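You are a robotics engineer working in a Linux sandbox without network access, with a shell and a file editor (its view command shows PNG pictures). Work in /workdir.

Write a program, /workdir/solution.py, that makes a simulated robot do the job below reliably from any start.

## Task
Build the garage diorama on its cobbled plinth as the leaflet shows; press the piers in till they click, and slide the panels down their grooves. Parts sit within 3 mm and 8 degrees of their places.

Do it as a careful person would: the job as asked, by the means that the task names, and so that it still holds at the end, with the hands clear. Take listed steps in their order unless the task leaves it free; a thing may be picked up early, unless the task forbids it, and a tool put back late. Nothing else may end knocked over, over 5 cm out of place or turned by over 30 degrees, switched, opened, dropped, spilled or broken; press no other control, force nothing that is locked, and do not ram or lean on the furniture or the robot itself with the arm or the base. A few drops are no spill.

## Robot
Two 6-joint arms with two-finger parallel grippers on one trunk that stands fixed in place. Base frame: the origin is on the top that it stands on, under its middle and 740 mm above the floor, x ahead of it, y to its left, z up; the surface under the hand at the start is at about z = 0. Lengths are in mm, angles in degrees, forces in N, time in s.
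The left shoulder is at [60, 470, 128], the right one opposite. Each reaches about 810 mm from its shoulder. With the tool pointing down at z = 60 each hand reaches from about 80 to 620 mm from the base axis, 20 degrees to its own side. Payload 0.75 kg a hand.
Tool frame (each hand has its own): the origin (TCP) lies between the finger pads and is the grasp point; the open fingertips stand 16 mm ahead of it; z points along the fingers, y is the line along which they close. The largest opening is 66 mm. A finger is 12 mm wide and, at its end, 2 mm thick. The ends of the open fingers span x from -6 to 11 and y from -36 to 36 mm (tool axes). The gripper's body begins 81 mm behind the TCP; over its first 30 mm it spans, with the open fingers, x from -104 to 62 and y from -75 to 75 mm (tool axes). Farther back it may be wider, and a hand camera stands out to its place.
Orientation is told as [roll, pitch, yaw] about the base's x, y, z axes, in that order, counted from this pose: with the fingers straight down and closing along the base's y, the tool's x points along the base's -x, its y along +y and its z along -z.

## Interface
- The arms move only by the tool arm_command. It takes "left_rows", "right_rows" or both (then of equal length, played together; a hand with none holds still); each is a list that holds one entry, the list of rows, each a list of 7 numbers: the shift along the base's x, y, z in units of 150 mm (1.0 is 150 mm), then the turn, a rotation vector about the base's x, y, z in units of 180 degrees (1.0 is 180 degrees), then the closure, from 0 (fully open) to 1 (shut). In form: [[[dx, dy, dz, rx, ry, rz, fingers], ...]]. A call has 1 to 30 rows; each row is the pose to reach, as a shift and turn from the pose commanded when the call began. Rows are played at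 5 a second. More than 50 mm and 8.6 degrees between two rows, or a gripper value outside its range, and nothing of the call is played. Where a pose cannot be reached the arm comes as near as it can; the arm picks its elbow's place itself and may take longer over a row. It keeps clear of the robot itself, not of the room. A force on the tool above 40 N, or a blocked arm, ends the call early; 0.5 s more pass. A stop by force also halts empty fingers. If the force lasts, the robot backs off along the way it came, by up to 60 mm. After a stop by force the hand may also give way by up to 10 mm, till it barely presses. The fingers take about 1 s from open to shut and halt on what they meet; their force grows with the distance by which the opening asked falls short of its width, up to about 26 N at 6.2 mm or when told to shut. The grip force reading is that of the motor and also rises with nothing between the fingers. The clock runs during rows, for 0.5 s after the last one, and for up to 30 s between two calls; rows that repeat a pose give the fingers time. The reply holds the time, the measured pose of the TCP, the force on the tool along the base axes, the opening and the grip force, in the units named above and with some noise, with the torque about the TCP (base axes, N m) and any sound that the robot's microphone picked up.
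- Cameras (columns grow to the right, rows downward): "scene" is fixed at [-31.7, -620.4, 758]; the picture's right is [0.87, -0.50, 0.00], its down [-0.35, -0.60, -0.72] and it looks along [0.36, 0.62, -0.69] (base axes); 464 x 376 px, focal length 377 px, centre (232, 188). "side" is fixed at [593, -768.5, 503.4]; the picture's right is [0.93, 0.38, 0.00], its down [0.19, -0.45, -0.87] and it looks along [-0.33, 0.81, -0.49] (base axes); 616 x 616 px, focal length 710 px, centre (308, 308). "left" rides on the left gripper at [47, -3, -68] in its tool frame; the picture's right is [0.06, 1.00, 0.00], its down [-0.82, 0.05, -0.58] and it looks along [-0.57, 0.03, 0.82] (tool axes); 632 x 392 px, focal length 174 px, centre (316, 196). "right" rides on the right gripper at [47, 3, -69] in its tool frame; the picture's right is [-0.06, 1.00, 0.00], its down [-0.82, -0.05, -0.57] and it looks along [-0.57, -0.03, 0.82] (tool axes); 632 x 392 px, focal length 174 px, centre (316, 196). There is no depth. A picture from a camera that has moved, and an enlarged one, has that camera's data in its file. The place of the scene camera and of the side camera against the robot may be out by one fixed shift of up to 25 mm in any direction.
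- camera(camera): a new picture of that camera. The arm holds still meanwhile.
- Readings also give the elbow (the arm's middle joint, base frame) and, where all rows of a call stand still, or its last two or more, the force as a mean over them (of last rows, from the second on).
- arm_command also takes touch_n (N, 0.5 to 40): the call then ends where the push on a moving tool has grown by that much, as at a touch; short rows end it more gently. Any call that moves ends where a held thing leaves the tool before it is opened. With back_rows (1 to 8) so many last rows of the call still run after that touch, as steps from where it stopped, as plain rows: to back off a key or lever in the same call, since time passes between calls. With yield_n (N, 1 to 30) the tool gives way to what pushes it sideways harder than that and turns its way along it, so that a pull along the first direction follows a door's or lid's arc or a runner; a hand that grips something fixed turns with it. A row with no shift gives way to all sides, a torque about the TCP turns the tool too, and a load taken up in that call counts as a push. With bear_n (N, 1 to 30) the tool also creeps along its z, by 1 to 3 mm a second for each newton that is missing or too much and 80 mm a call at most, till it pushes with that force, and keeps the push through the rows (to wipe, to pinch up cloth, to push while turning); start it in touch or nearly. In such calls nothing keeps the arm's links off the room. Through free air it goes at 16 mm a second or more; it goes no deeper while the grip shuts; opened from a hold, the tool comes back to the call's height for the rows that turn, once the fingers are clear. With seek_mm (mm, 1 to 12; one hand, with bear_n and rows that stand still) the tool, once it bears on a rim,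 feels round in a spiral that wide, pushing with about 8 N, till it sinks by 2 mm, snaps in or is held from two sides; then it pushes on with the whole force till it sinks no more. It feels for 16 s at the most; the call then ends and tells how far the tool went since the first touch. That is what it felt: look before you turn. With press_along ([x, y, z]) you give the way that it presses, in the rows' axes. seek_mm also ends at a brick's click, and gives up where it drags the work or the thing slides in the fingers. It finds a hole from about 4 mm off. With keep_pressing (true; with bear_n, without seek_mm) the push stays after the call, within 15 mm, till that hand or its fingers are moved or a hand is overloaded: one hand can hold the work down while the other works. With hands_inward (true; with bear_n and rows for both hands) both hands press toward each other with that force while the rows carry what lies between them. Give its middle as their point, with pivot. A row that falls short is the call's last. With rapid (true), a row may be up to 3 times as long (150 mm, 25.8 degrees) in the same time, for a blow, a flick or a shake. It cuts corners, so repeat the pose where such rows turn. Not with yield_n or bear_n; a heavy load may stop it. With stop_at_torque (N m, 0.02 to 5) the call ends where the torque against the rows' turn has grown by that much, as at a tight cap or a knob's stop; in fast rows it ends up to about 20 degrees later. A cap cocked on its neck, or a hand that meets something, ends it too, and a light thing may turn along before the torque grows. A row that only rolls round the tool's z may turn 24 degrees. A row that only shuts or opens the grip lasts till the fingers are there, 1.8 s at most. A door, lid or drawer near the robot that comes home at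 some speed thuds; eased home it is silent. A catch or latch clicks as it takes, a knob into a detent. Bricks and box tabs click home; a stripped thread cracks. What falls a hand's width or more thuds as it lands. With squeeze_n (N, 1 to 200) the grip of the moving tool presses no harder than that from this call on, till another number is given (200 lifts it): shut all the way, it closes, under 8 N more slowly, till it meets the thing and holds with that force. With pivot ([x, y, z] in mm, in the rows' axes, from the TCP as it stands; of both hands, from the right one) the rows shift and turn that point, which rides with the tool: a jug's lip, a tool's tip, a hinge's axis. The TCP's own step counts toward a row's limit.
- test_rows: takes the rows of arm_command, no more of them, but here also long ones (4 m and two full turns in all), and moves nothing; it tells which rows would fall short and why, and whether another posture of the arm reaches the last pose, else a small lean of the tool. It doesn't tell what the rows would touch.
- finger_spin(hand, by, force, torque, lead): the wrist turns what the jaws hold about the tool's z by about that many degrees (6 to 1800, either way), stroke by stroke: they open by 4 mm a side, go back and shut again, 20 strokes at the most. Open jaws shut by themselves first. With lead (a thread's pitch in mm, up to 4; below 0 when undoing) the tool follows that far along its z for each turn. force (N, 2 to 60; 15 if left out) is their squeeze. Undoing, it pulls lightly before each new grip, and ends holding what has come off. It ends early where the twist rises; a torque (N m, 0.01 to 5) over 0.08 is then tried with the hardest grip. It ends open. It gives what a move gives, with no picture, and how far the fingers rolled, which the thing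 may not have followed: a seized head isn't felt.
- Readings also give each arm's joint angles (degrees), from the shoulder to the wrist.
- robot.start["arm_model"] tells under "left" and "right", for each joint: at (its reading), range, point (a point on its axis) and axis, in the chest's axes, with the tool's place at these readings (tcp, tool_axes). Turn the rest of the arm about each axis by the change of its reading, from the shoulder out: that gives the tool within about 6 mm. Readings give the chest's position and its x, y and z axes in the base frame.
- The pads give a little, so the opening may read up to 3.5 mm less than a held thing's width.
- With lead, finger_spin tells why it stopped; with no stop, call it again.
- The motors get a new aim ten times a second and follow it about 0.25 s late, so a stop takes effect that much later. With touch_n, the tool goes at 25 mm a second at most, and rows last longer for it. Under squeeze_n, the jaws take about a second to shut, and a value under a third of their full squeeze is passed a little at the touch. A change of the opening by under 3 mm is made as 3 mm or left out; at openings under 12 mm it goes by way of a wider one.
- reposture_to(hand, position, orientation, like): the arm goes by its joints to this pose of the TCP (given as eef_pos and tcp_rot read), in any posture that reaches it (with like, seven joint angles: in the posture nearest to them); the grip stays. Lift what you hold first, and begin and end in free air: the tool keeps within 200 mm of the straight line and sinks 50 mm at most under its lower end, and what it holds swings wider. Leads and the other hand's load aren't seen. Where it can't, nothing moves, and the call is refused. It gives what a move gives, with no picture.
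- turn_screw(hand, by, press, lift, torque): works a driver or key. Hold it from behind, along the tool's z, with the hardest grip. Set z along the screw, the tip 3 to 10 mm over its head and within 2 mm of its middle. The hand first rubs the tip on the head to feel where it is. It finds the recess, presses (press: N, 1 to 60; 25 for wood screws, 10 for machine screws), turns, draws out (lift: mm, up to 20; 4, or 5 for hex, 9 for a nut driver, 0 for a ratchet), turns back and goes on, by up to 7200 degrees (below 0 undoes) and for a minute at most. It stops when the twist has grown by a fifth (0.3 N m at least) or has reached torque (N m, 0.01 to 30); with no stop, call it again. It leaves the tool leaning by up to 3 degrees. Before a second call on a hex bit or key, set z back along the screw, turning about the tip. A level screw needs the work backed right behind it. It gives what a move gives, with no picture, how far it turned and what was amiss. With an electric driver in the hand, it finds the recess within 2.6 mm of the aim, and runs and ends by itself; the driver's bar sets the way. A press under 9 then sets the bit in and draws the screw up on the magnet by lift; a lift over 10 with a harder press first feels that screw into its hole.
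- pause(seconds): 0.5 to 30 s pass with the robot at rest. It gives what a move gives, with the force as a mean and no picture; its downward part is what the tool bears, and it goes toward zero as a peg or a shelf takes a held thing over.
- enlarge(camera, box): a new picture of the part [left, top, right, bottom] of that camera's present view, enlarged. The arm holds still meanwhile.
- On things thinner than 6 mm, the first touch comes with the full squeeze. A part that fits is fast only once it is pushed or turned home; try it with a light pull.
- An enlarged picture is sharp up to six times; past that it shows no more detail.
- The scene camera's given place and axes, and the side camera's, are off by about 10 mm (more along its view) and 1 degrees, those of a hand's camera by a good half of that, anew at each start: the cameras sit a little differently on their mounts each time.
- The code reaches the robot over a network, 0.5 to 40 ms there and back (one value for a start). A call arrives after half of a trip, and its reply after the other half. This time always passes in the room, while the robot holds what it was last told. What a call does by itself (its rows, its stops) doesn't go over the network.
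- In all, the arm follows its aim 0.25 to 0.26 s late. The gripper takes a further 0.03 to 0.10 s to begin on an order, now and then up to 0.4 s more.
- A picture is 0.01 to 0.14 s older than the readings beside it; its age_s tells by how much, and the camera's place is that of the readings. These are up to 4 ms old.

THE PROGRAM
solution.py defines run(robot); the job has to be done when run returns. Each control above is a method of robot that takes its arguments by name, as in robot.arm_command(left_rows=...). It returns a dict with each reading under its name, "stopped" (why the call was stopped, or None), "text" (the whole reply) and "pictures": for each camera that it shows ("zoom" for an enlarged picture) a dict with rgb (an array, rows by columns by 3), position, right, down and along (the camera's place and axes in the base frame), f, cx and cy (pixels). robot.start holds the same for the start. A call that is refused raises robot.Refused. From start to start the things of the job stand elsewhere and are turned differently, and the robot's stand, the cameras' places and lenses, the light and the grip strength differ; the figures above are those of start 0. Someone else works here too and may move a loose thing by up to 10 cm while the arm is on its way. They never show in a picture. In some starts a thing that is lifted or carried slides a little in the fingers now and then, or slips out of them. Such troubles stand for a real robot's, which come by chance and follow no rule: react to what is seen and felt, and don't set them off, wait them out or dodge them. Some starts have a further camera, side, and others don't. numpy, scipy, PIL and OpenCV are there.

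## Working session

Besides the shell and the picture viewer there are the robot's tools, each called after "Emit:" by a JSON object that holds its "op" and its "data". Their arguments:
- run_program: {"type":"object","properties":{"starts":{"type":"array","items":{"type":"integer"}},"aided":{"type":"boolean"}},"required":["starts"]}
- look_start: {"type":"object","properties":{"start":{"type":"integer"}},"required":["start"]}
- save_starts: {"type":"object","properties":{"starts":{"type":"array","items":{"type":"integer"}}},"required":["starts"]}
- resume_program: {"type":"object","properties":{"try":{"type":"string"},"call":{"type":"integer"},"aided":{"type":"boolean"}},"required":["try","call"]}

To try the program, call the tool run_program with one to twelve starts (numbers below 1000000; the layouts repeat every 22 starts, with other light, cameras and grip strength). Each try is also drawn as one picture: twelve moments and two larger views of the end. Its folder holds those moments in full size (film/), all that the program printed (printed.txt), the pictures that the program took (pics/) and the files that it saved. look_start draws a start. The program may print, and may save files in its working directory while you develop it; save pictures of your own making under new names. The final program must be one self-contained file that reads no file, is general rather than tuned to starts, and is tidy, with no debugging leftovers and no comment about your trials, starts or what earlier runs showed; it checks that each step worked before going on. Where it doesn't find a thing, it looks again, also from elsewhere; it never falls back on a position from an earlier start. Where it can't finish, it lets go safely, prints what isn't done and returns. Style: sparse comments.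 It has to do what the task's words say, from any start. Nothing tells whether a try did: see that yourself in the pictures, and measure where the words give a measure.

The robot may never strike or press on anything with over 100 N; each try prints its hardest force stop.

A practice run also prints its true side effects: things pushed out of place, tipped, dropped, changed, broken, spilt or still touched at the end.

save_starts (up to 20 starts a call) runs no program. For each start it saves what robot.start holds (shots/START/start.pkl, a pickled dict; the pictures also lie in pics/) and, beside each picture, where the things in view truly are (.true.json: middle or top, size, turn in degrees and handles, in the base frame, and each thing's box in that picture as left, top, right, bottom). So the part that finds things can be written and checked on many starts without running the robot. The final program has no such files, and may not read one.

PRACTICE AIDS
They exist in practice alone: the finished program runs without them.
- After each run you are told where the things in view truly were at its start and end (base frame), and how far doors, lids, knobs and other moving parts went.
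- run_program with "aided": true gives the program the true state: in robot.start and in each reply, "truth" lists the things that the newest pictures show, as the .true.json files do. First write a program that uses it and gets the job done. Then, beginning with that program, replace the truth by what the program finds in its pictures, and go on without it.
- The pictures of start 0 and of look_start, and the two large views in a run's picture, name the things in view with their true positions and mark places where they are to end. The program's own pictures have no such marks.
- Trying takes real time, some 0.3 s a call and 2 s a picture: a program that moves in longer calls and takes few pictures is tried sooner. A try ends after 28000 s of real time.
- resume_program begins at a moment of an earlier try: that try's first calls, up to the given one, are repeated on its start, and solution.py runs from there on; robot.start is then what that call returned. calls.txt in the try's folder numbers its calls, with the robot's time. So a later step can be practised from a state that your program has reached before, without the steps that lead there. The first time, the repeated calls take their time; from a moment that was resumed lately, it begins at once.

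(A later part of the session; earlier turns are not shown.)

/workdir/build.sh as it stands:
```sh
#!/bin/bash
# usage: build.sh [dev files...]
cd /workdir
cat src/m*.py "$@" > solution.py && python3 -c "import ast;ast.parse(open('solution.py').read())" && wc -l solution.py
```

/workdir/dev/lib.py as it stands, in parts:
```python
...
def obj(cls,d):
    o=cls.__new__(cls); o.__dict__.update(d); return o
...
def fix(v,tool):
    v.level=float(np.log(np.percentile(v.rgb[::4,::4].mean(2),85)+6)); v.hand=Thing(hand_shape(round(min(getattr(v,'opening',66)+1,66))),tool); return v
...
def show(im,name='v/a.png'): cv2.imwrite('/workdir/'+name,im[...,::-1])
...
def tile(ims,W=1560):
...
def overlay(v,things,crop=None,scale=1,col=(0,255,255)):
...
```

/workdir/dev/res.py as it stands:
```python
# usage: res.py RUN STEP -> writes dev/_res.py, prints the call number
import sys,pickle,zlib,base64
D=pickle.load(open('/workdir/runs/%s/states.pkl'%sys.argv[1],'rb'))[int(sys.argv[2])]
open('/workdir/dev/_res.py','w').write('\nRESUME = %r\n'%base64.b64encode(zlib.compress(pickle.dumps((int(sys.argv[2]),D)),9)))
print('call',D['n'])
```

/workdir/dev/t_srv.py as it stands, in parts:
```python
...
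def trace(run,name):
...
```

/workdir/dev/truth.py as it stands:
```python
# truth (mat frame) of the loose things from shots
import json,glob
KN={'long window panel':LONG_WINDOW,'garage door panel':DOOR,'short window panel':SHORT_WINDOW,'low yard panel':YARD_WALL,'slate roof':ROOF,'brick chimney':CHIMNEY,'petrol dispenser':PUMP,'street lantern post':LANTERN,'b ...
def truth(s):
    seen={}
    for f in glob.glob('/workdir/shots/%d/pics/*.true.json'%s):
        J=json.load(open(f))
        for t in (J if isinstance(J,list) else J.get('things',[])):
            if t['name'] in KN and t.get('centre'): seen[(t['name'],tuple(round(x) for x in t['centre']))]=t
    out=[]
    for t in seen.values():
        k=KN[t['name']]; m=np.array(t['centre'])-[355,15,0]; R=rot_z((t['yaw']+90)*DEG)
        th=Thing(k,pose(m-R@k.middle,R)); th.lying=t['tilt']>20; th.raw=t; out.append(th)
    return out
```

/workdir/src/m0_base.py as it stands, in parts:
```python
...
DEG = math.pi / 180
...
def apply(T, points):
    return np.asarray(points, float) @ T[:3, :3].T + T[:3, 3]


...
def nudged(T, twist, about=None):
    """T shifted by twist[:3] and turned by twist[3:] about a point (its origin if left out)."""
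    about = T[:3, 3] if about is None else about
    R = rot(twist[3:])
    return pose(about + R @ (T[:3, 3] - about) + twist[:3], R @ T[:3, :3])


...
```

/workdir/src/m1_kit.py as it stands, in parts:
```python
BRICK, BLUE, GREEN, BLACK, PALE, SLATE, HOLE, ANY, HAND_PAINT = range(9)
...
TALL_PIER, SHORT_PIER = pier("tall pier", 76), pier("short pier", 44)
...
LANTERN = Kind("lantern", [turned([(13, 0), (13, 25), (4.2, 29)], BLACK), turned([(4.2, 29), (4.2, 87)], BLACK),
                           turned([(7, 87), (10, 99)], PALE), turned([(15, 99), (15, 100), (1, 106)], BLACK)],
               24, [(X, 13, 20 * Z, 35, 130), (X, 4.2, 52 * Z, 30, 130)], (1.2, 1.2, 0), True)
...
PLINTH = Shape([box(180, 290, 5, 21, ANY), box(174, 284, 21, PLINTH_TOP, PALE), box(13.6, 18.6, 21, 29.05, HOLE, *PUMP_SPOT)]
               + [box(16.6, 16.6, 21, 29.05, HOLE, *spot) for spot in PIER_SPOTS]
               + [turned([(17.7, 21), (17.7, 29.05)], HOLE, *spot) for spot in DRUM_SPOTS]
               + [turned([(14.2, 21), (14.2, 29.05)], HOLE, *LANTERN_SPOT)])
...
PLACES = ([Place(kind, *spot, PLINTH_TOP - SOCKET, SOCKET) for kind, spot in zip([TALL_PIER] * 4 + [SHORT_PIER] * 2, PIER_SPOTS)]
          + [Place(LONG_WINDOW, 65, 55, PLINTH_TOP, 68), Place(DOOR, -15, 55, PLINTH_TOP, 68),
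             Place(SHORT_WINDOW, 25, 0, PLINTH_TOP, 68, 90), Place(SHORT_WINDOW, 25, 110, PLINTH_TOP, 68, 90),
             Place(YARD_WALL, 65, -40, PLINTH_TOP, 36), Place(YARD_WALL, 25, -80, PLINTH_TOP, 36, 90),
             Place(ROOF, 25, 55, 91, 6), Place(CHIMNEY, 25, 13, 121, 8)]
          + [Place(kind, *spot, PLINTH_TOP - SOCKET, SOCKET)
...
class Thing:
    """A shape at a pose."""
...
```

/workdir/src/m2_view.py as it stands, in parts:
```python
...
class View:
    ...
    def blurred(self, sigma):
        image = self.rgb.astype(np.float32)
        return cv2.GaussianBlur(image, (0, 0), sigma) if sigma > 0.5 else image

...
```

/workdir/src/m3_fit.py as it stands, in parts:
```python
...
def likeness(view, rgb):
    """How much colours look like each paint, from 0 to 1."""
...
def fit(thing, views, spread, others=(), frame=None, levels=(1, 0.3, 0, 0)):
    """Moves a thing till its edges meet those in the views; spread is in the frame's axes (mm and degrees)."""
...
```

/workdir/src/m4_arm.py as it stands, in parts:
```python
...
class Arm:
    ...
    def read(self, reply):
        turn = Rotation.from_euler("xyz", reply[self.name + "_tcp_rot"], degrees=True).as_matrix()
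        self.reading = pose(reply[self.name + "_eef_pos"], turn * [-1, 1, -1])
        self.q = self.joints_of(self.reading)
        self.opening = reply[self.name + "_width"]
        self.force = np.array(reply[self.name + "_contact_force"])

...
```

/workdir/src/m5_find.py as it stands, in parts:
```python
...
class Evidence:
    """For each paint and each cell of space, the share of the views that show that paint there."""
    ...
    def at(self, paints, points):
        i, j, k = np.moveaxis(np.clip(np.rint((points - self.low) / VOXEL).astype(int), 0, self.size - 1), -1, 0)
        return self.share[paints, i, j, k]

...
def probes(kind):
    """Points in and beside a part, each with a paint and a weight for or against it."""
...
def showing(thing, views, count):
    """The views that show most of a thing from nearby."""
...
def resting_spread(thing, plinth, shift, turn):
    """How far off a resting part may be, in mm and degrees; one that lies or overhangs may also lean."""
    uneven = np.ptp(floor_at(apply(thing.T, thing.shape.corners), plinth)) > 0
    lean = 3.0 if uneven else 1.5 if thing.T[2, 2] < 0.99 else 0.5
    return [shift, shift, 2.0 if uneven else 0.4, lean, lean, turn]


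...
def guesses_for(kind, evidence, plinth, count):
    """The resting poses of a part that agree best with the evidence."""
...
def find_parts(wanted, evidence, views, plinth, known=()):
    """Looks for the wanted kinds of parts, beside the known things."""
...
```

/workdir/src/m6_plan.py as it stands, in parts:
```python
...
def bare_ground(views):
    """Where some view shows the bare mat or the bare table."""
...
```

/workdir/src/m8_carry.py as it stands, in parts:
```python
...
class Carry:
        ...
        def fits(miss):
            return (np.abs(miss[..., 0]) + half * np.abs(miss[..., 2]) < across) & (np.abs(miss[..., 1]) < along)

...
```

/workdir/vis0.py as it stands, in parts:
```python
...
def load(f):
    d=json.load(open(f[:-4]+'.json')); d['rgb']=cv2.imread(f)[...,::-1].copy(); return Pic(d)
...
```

Emit:
{"op": "run_program", "data": {"starts": [0]}}

```text
start 0: the program ran to its end; ended at 621 s after 465 calls; force stops 0; side effects: garage gatepost is still touched; picture: runs/020_start0/film.png
truly, at the start (base frame, mm): long window panel middle [475.0, 370.0, 39.0], turned -90.0 degrees; garage door panel middle [400.0, 370.0, 39.0], turned -90.0 degrees; short window panel middle [475.0, 243.0, 39.0], turned -90.0 degrees; short window panel middle [400.0, 243.0, 39.0], turned -90.0 degrees; low yard panel middle [315.0, 370.0, 23.0], turned -90.0 degrees; low yard panel middle [315.0, 250.0, 23.0], turned -90.0 degrees; slate roof middle [465.0, -302.0, 28.0], turned -81.0 degrees; brick chimney middle [340.0, -386.0, 22.0], turned -35.0 degrees; petrol dispenser middle [325.0, -275.0, 36.0], turned -90.0 degrees; street lantern post middle [325.0, -345.0, 58.0], turned -90.0 degrees; blue oil drum middle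 [208.0, -311.0, 18.0], turned -35.0 degrees; blue oil drum middle [234.0, -395.0, 18.0], turned -147.0 degrees; tall brick pier middle [243.0, 155.0, 43.0], turned -90.0 degrees; tall brick pier middle [243.0, 99.0, 43.0], turned -90.0 degrees; tall brick pier middle [243.0, 43.0, 43.0], turned -90.0 degrees; tall brick pier middle [243.0, -13.0, 43.0], turned -90.0 degrees
truly, at the end (base frame, mm): long window panel middle [475.0, 370.0, 39.0], turned -90.0 degrees; garage door panel middle [400.0, 370.0, 39.0], turned -90.0 degrees; short window panel middle [475.0, 243.0, 39.0], turned -90.0 degrees; short window panel middle [400.0, 243.0, 39.0], turned -90.0 degrees; low yard panel middle [315.0, 370.0, 23.0], turned -90.0 degrees; low yard panel middle [315.0, 250.0, 23.0], turned -90.0 degrees; slate roof middle [465.0, -302.0, 28.0], turned -81.0 degrees; brick chimney middle [340.0, -386.0, 22.0], turned -35.0 degrees; petrol dispenser middle [325.0, -275.0, 36.0], turned -90.0 degrees; street lantern post middle [325.0, -345.0, 58.0], turned -90.0 degrees; blue oil drum middle [208.0, -311.0, 18.0], turned -35.0 degrees; blue oil drum middle [234.0, -395.0, 18.0], turned -147.0 degrees; tall brick pier middle [383.0, 127.0, 59.0], turned -90.0 degrees; tall brick pier middle [463.0, 127.0, 59.0], turned 91.0 degrees; tall brick pier middle [383.0, 17.0, 59.0], turned -90.0 degrees; tall brick pier middle [463.0, 17.0, 59.0], turned 179.0 degrees
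missing ['lantern']
Stopped, as the short pier does not go into its seat.
S 0:i 1:i 2:i 3:i 4:........................ | calls 465 t 621.0 real 675
```

```bash
cd /workdir && cut -c1-170 runs/020_start0/trace.txt | head -100
```

```text
 161  321.1 searched [-380. -520.  260.  520.] 74 views; missing ['lantern']
 161  321.1       roof [ 110.1 -316.6   29.2] up [0.01 0.   1.  ] yaw 10 fit 0.39
 161  321.1       tall pier [-111.9   84.2   43.4] up [-0. -0.  1.] yaw 90 fit 0.59
 161  321.1       chimney [ -14.9 -400.7   22.5] up [0.   0.01 1.  ] yaw 53 fit 0.60
 161  321.1       tall pier [-112.   140.    43.6] up [-0.  0.  1.] yaw -0 fit 0.54
 161  321.1       drum [-120.9 -409.9   18.3] up [-0.  0.  1.] yaw -2 fit 0.49
 161  321.1       tall pier [-112.1  -27.5   42.8] up [ 0. -0.  1.] yaw 89 fit 0.45
 161  321.1       drum [-146.4 -326.3   18.3] up [0.01 0.   1.  ] yaw -2 fit 0.42
 161  321.1       short pier [-250.9 -118.4    7.9] up [0.71 0.7  0.  ] yaw 114 fit 0.43
 161  321.1       tall pier [-112.1   28.2   43. ] up [0. 0. 1.] yaw 90 fit 0.42
 161  321.1       pump [ -30.2 -290.    36.7] up [0. 0. 1.] yaw 179 fit 0.41
 161  321.1       short pier [-317.9 -168.3    8.2] up [ 0.87  0.49 -0.02] yaw -129 fit 0.40
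 161  321.1       door panel [ 45.5 355.3  39.1] up [-0.  0.  1.] yaw 0 fit 0.39
 161  321.1       yard panel [-39.7 234.9  23.8] up [-0.  0.  1.] yaw 0 fit 0.44
 161  321.1       short window panel [120.5 228.1  38.5] up [-0.  0.  1.] yaw 0 fit 0.41
 161  321.1       yard panel [-39.7 355.3  23.7] up [-0. -0.  1.] yaw 0 fit 0.40
 161  321.1       short window panel [ 45.2 228.4  39. ] up [0. 0. 1.] yaw -0 fit 0.41
 161  321.1       long window panel [120.3 355.2  39.1] up [ 0. -0.  1.] yaw -0 fit 0.38
 161  321.1 ==== step 0 tall pier
 161  321.1 MOVE tall pier left cost 0.6 [-112.  -27.   43.] lean 20 az -1 -> [110.   0.  21.] lean 20 az -90 goal 
 164  357.9    fit#0 approach 0.58 [ 0.43 -0.31  0.02 -0.13 -0.17  0.73]
 173  365.9    fit#1 measure 0.69 [ 0.05 -0.49  0.03  0.13 -0.06 -0.37]
 173  365.9    took w 15.2 [ 0.44 -0.49 -0.26  0.13  0.28 -0.37]
 175  370.6    fit#2 measure 0.68 [-0.09  0.23 -0.13 -0.05 -0.04  0.11]
 177  370.6    fit#3 sight_seat 0.73 [ 0.28 -0.19  0.21 -0.04  0.11 -0.02]
 191  381.8    touch True aim [0. 0. 0.] off [-0.48  0.46 -7.05 -0.14  1.09 -1.09] Fz 2 calls 13
 192  382.5    !!  heard: snap
 192  382.5    slide True [-0.23  0.11 -0.26 -0.02 -0.11 -0.98] F [ 15.8 -16.5   4. ] heard True
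 196  385.5    fit#4 confirm 0.69 [-0.55  0.35 -0.05 -0.02  0.04 -0.48]
 196  385.5 ==== step 1 tall pier
 196  385.5 MOVE tall pier left cost 0.0 [-112.   84.   43.] lean 5 az 180 -> [110. 110.  21.] lean 5 az -0 goal 
 198  390.1    fit#5 approach 0.56 [ 0.14 -0.09 -0.02 -0.    0.08  0.22]
 205  396.6    fit#6 measure 0.67 [ 0.17  0.41  0.18 -0.26  0.04  0.16]
 205  396.6    took w 15.2 [ 0.76  0.41  1.09 -0.26  0.34  0.16]
 208  404.2    fit#7 measure 0.65 [ 0.3   0.45  0.15 -0.24  0.05  0.14]
 210  404.2    fit#8 sight_seat 0.72 [0.62 0.38 0.02 0.02 0.01 0.17]
 227  417.3    touch True aim [0. 0. 0.] off [ 0.05  0.23 -7.    0.25 -0.03  0.2 ] Fz 4 calls 16
 228  418.1    !!  heard: snap
 228  418.1    slide True [-0.25 -0.51  0.09 -0.35 -0.05  0.03] F [ 9.4 -8.   4.7] heard True
 232  421.0    fit#9 confirm 0.58 [ 0.15 -0.25  0.16  0.08  0.    0.35]
 232  421.0 ==== step 2 tall pier
 232  421.0 MOVE tall pier left cost 0.1 [-112.   28.   43.] lean 13 az -90 -> [30.  0. 21.] lean 13 az -90 goal 
 234  425.8    fit#10 approach 0.51 [ 0.35 -0.26  0.04  0.07  0.01 -0.06]
 241  431.9    fit#11 measure 0.70 [ 0.04 -0.04  0.11  0.02 -0.08 -0.06]
 241  431.9    took w 15.2 [ 0.05 -0.04 -0.53  0.02 -0.09 -0.06]
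 243  434.4    fit#12 measure 0.69 [ 0.05 -0.08  0.06  0.04 -0.02 -0.06]
 245  434.4    fit#13 sight_seat 0.72 [-0.01  0.09 -0.05  0.    0.02  0.06]
 257  443.9    touch True aim [0. 0. 0.] off [-0.47  0.12 -3.77  0.23  0.67  0.18] Fz 0 calls 11
 259  445.8    !!  heard: snap
 259  445.8    slide True [-0.3   0.21 -0.06 -0.36  0.27  0.23] F [-4.   5.6  5.3] heard True
 263  448.7    fit#14 confirm 0.67 [-0.44  0.19  0.01  0.06  0.12  0.13]
 263  448.7 ==== step 3 tall pier
 263  448.7 MOVE tall pier left cost 0.0 [-112.  140.   44.] lean 5 az 180 -> [ 30. 110.  21.] lean 5 az 180 goal 
 265  453.3    fit#15 approach 0.51 [ 0.46  0.6  -0.01  0.2  -0.01  0.34]
 271  458.9    fit#16 measure 0.64 [-0.17  0.29  0.2  -0.3  -0.18  0.16]
 271  458.9    took w 15.2 [-0.75  0.29  1.11 -0.3  -0.27  0.16]
 273  461.4    fit#17 measure 0.65 [-0.08  0.02 -0.07 -0.02 -0.04  0.02]
 275  461.4    fit#18 sight_seat 0.70 [-0.51 -0.32 -0.21 -0.03  0.07  0.1 ]
 279  464.7    touch True aim [0. 0. 0.] off [-0.93 -0.69 -2.88 -0.41  0.91  0.11] Fz 1 calls 3
 284  469.0    !!  heard: snap
 284  469.0    slide True [-0.22 -0.17  0.7   0.33 -0.28  0.05] F [ 12.  -12.8   8.2] heard True
 288  472.0    fit#19 confirm 0.49 [-1.88  1.22  0.68  0.15 -0.15  0.3 ]
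 288  472.0 ==== step 4 short pier
 288  472.0 MOVE short pier right cost 4.3 [-251. -118.    8.] lean 17 az 45 -> [110. -80.  21.] lean 72 az 90 goal 
 292  485.1    fit#20 approach 0.44 [ 0.44  0.46  0.01 -0.08  0.03  0.03]
 303  494.4    fit#21 measure 0.39 [ 0.1  -0.18  0.15  0.01 -0.01 -0.18]
 303  494.4    took w 15.5 [-0.33 -0.18 -0.98  0.01  0.04 -0.18]
 305  500.1    fit#22 measure 0.28 [ 0.1   0.27  0.24 -0.02 -0.05  0.21]
 307  500.1    fit#23 sight_seat 0.60 [ 0.72 -1.05 -0.29  0.08  0.05  0.38]
 321  511.0    touch False aim [0. 0. 0.] off [-1.02 -0.01 -0.14 -0.32 -1.31  1.75] Fz 11 calls 13
 329  516.9    touch False aim [ 0.39 -0.06  0.16] off [ 0.79 -1.33 -0.64 -0.37 -2.34  0.6 ] Fz 11 calls 8
 334  520.5    touch False aim [-0.04  0.13  0.17] off [-0.06  0.5  -0.15 -0.66 -0.85  0.54] Fz 12 calls 5
 346  529.3    touch False aim [0.52 0.14 0.03] off [ 0.09 -0.91 -0.23 -0.82 -0.36  0.62] Fz 10 calls 12
 348  530.4    fit#24 measure 0.30 [-0.36  0.3  -0.13 -0.02 -0.06  0.25]
 356  536.3    touch False aim [-0.14  0.16  0.08] off [ 0.7   0.25 -0.16  0.11 -0.75 -1.31] Fz 9 calls 8
 362  540.6    touch False aim [-0.54  0.14 -0.  ] off [-0.89 -0.62 -0.1  -0.32 -0.06 -1.28] Fz 7 calls 6
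 366  543.6    touch False aim [ 0.4   0.73 -0.06] off [-0.28  0.16 -0.25 -0.61 -0.12 -0.87] Fz 11 calls 4
 374  549.4    touch False aim [ 0.4   0.73 -0.06] off [-0.39 -0.2  -0.44 -0.5  -0.17  0.01] Fz 10 calls 8
 376  550.5    fit#25 measure 0.32 [-0.33  0.12 -0.18 -0.01 -0.03  0.12]
 380  553.5    touch False aim [ 0.4   0.73 -0.06] off [ 0.54  0.29  0.2  -0.38 -1.06 -0.74] Fz 10 calls 4
 384  556.5    touch False aim [ 0.4   0.73 -0.06] off [-0.45  0.48  0.04 -0.69 -0.12 -0.38] Fz 12 calls 4
 387  558.8    touch False aim [ 0.4   0.73 -0.06] off [-0.81  0.28  0.04 -0.71 -0.06 -0.47] Fz 11 calls 3
 394  563.9    touch False aim [ 0.4   0.73 -0.06] off [ 1.34  1.36  0.29 -0.23 -0.88 -0.02] Fz 10 calls 7
 396  564.8    fit#26 measure 0.31 [ 0.06 -0.1   0.05  0.01  0.02 -0.09]
 403  570.0    touch False aim [-1.69  1.56  0.07] off [-2.7   0.42 -0.03 -0.6  -0.26 -0.4 ] Fz 9 calls 7
 410  575.1    touch False aim [ 0.4   0.73 -0.06] off [ 0.51  0.99  0.14 -0.25 -0.67  0.32] Fz 8 calls 7
 415  578.7    touch False aim [ 0.4   0.73 -0.06] off [ 0.19  0.9   0.04 -0.25 -0.67  0.22] Fz 10 calls 5
 419  581.7    touch False aim [ 1.39  0.95 -0.49] off [ 0.69  0.79 -0.16 -0.26 -0.64  0.33] Fz 10 calls 4
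 421  582.8    fit#27 measure 0.30 [-0.17  0.11 -0.09 -0.01 -0.01  0.11]
 424  585.0    touch False aim [ 1.39  0.95 -0.49] off [ 0.85  0.55  0.15 -0.76 -0.52 -0.84] Fz 11 calls 3
 429  588.8    touch False aim [ 1.39  0.95 -0.49] off [-0.35  0.66 -0.14 -0.16 -0.41 -1.05] Fz 12 calls 5
 433  591.8    touch False aim [ 1.39  0.95 -0.49] off [ 0.51 -0.28 -0.03 -0.77 -0.49 -0.33] Fz 10 calls 4
 437  594.8    touch False aim [ 1.39  0.95 -0.49] off [-0.08  0.61  0.13 -1.09 -0.47 -0.21] Fz 9 calls 4
 439  596.0    fit#28 measure 0.31 [ 0.08 -0.29 -0.16  0.02  0.1  -0.24]
 450  604.2    touch False aim [ 1.39  0.95 -0.49] off [ 1.48  0.55 -0.11 -0.25 -0.23  0.1 ] Fz 9 calls 11
 454  607.1    touch False aim [-0.98  1.41  0.4 ] off [-0.9   1.56  0.18 -0.33  0.   -0.66] Fz 8 calls 4
 459  610.9    touch False aim [ 1.79 -0.36  0.94] off [ 1.75 -0.88  0.11 -0.48 -0.48 -0.42] Fz 10 calls 5
 462  613.3    touch False aim [ 1.79 -0.36  0.94] off [ 0.87 -1.3  -0.03 -0.24 -0.6  -0.85] Fz 9 calls 3
 464  614.5    fit#29 measure 0.30 [-0.18  0.2  -0.08 -0.01 -0.02  0.19]
 464  614.5    TROUBLE in insert the short pier does not go into its seat
```

View /workdir/runs/020_start0/film.png

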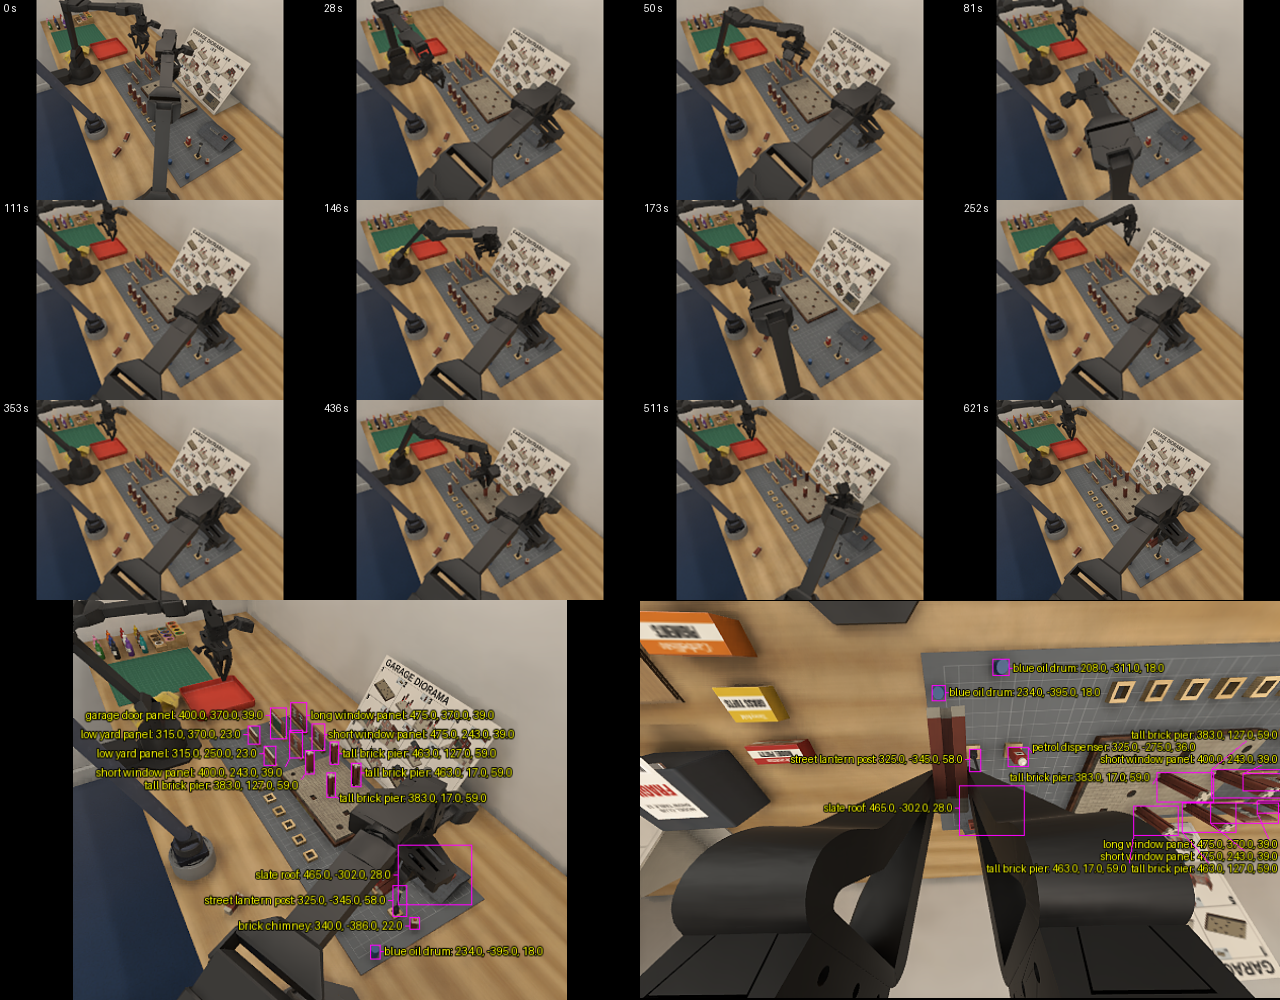

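```bash
cd /workdir && cat >> dev/lib.py <<'EOF'
KINDS={p.kind.name:p.kind for p in PLACES}; KINDS['plinth']=PLINTH
def vload(d):
    d=dict(d); d['rgb']=cv2.imdecode(d['rgb'],1); v=obj(View,d); return fix(v,v.tool)
def tload(t): return Thing(KINDS[t[0]],t[1])
def load_fits(run):
    F=pickle.load(open('/workdir/runs/%s/fits.pkl'%run,'rb'))
    for f in F: f['views']=[vload(v) for v in f['views']]; f['others']=[tload(t) for t in f['others']]
    return F
def label(im,s): im=np.ascontiguousarray(im); cv2.putText(im,s,(4,14),cv2.FONT_HERSHEY_SIMPLEX,.45,(255,255,0),1,cv2.LINE_AA); return im
U6=np.array([1,1,1,57.3,57.3,57.3])
EOF
cat > dev/sf.py <<'EOF'
# usage: sf.py RUN scale idx... ; shows fits
exec(open('/workdir/dev/lib.py').read())
import sys
F=load_fits(sys.argv[1]); ims=[]; sc=float(sys.argv[2])
for i in sys.argv[3:]:
    raw=i.endswith('r'); i=int(i.rstrip('r')); f=F[i]
    for v in f['views']:
        th=[] if f['name']=='seat' or raw else [Thing(KINDS[f['name']],f['T'])]
        ims.append(label(overlay(v,th,scale=sc),'%d %s %.2f'%(i,f['who'],f['fit'])))
show(tile(ims))
EOF
python3 dev/sf.py 020_start0 0.8 20r 21r 22 23 26r
```

```text
(no output)
```

View /workdir/v/a.png

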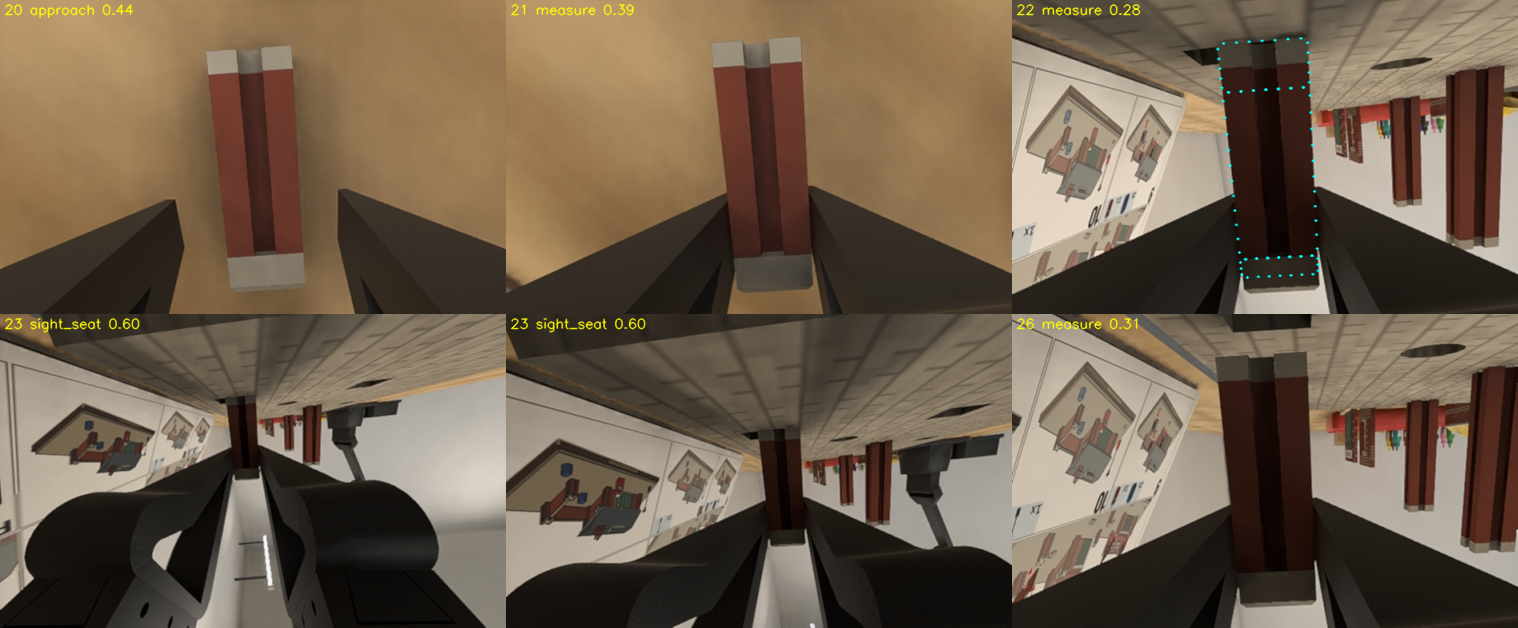

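```bash
cd /workdir
cat >> dev/lib.py <<'EOF'
def load_search(run,k=1):
    D=pickle.load(open('/workdir/runs/%s/search%d.pkl'%(run,k),'rb')); return [vload(v) for v in D['views']],D
EOF
cat > dev/t_l.py <<'EOF'
exec(open('/workdir/dev/lib.py').read()); exec(open('/workdir/dev/truth.py').read())
views,D=load_search('020_start0'); views=views[:42]
L=[t for t in truth(0) if t.shape is LANTERN][0]; pl=Thing(PLINTH,D['bench']['plinth'])
E=Evidence(views,np.array([[-100,-440],[50,-280.]]))
main, heart, points, paints, weights = probes(LANTERN)
e=E.at(paints,apply(L.T,points)); print('pos',e[weights>0].mean(),'neg',e[weights<0].mean())
for z in range(6,112,8): print(z, E.at(np.arange(6),np.array([[-30,-360,z]]*6)), E.at(np.arange(6),np.array([[-18,-360,z]]*6)))
for g in guesses_for(LANTERN,E,pl,5): print(g.middle,g.T[:3,2],g.evidence)
vs=showing(L,views,6); print(fit(Thing(LANTERN,L.T),vs[:4],[3,3,.4,.5,.5,7],[pl]).fit)
ims=[overlay(v,[],L,250) for v in vs]
for v in vs:
    w=obj(View,dict(v.__dict__)); w.rgb=(likeness(v,v.blurred(.6))[...,[BLACK,PALE,SLATE]]*255).astype(np.uint8); ims.append(overlay(w,[],L,250))
show(tile(ims))
print([ (v.camera[0],v.T[:3,3].round().astype(int).tolist()) for v in views[26:]])
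EOF
python3 dev/t_l.py
```

```text
pos 0.5877319 neg 0.20568101
6 [0.08 0.   0.   0.22 0.35 0.03] [0.06 0.   0.   0.27 0.44 0.11]
14 [0.09 0.   0.   0.61 0.2  0.13] [0.05 0.   0.   0.2  0.53 0.12]
22 [0.07 0.   0.   0.89 0.23 0.4 ] [0.05 0.   0.   0.2  0.33 0.41]
30 [0.02 0.   0.   0.9  0.19 0.75] [0.03 0.   0.   0.26 0.27 0.52]
38 [0.02 0.   0.   0.84 0.27 0.44] [0.01 0.   0.   0.24 0.26 0.53]
46 [0.04 0.   0.   0.78 0.34 0.42] [0.01 0.   0.   0.21 0.4  0.52]
54 [0.04 0.   0.   0.75 0.29 0.46] [0.   0.   0.   0.05 0.28 0.53]
62 [0.01 0.   0.   0.72 0.24 0.57] [0.   0.   0.   0.14 0.12 0.69]
70 [0.02 0.   0.   0.63 0.11 0.56] [0.   0.   0.   0.11 0.1  0.62]
78 [0.   0.   0.   0.64 0.14 0.58] [0.   0.   0.   0.17 0.27 0.48]
86 [0.   0.   0.   0.36 0.48 0.27] [0.   0.   0.   0.42 0.2  0.43]
94 [0.   0.   0.   0.32 0.76 0.19] [0.16 0.   0.   0.43 0.48 0.24]
102 [0.   0.   0.   0.57 0.44 0.54] [0.23 0.   0.   0.36 0.26 0.34]
110 [0.01 0.   0.   0.7  0.21 0.76] [0.01 0.   0.   0.09 0.42 0.38]
[ -31. -359.   58.] [0. 0. 1.] 0.3752270196667975
[ -60.09 -352.81   12.5 ] [-0.97  0.26  0.  ] 0.17465492393562784
[   2.15 -426.09   12.5 ] [ 0.38 -0.92  0.  ] 0.16064277309665664
[ -46.15 -405.09   12.5 ] [-0.38 -0.92  0.  ] 0.15889926653602138
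[ -37.19 -329.91   12.5 ] [-0.26  0.97  0.  ] 0.15305753509100117
0.4952525338335095
[('l', [-117, 417, 191]), ('l', [-52, 482, 187]), ('l', [120, 504, 186]), ('l', [233, 490, 186]), ('l', [233, 249, 204]), ('l', [232, 185, 212]), ('l', [-195, 180, 193]), ('l', [158, 357, 213]), ('l', [136, 119, 189]), ('r', [-224, -424, 261]), ('r', [133, -502, 218]), ('r', [-127, -592, 233]), ('r', [-118, -345, 220]), ('r', [-409, -157, 216]), ('r', [-235, -12, 191]), ('r', [243, -296, 208])]
```

View /workdir/v/a.png

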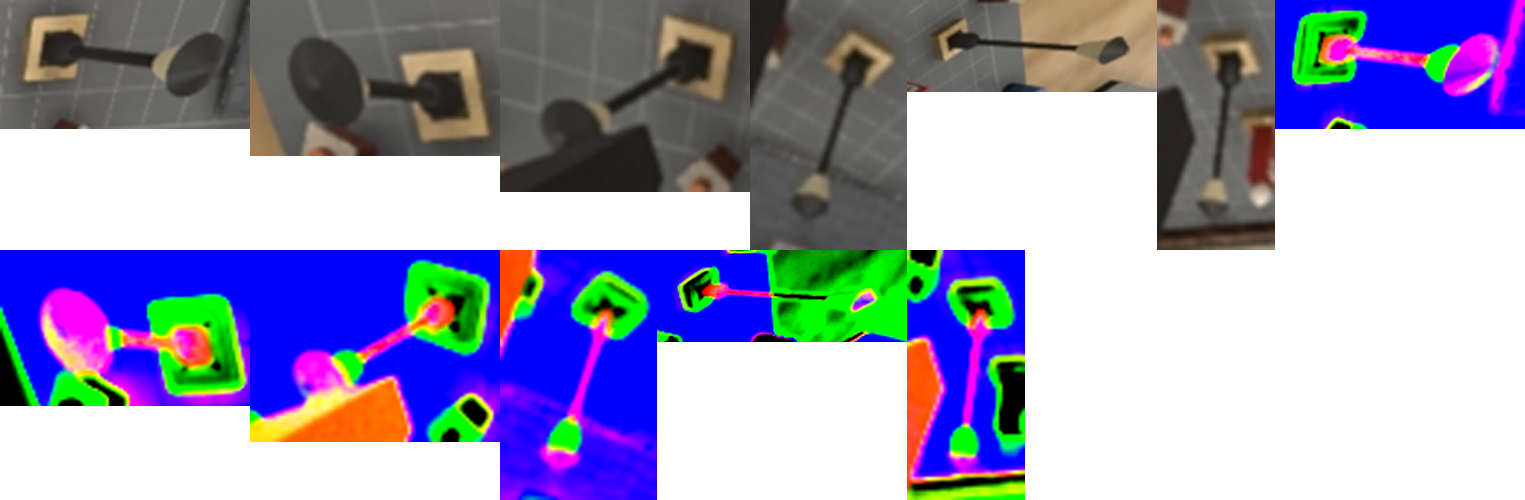

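```bash
cd /workdir && cat > dev/t_l.py <<'EOF'
exec(open('/workdir/dev/lib.py').read()); exec(open('/workdir/dev/truth.py').read())
views,D=load_search('020_start0'); views=views[:42]; pl=Thing(PLINTH,D['bench']['plinth'])
import cProfile,pstats
pr=cProfile.Profile(); pr.enable()
E=Evidence(views); bare_ground(views)
for g in guesses_for(LANTERN,E,pl,8): print(g.middle,g.T[:3,2],g.evidence)
found=find_parts([p.kind for p in PLACES],E,views,pl)
pr.disable(); pstats.Stats(pr).sort_stats('cumtime').print_stats(14)
for f in found:
    if f.shape is SHORT_PIER:
        for flip in (0,180):
            g=Thing(f.shape,nudged(f.T,np.r_[0,0,0,0,0,flip*DEG],f.middle)); print(flip,fit(g,showing(g,views,4),resting_spread(g,pl,3,7),[pl]).fit)
EOF
python3 dev/t_l.py | cut -c1-150
```

```text
[-177.1 -428.1    7.5] [0.71 0.71 0.  ] 0.4888939363395176
[-170.09 -454.      7.5 ] [1. 0. 0.] 0.4741341301955092
[-247.81 -361.91    7.5 ] [0.26 0.97 0.  ] 0.4720867809060716
[-170.91 -478.19    7.5 ] [ 0.97 -0.26  0.  ] 0.4703987096799312
[-199.88 -412.3     7.5 ] [0.13 0.99 0.  ] 0.46589903267364813
[-177.1 -503.9    7.5] [ 0.71 -0.71  0.  ] 0.45667908120753464
[-277.81 -361.91    7.5 ] [0.26 0.97 0.  ] 0.45385429705622504
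[-217.88 -394.3     7.5 ] [0.13 0.99 0.  ] 0.4524848274396692
         3784121 function calls (3773571 primitive calls) in 28.922 seconds

   Ordered by: cumulative time
   List reduced from 339 to 14 due to restriction <14>

   ncalls  tottime  percall  cumtime  percall filename:lineno(function)
        1    0.006    0.006   14.444   14.444 <string>:993(find_parts)
        1    4.462    4.462   12.629   12.629 <string>:860(__init__)
       72    0.004    0.000   11.148    0.155 <string>:980(fit_any_turn)
      276    3.081    0.011   11.119    0.040 <string>:551(fit)
2628/1200    0.004    0.000    6.265    0.005 {built-in method builtins.max}
      276    0.008    0.000    6.263    0.023 <string>:989(<genexpr>)
     8190    4.253    0.001    4.253    0.001 {remap}
    13188    1.837    0.000    4.049    0.000 <string>:145(cast)
     1680    0.375    0.000    3.386    0.002 <string>:507(outline)
       12    0.448    0.037    3.194    0.266 <string>:946(guesses_for)
     1680    0.585    0.000    3.004    0.002 <string>:532(edge_profiles)
     3360    0.053    0.000    2.392    0.001 <string>:501(first_hits)
      850    1.776    0.002    2.195    0.003 <string>:877(at)
     1722    0.753    0.000    1.923    0.001 <string>:486(likeness)


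0 0.42966735912197973
180 0.42187574628943353
0 0.4030427842702775
180 0.40027296386740774
```

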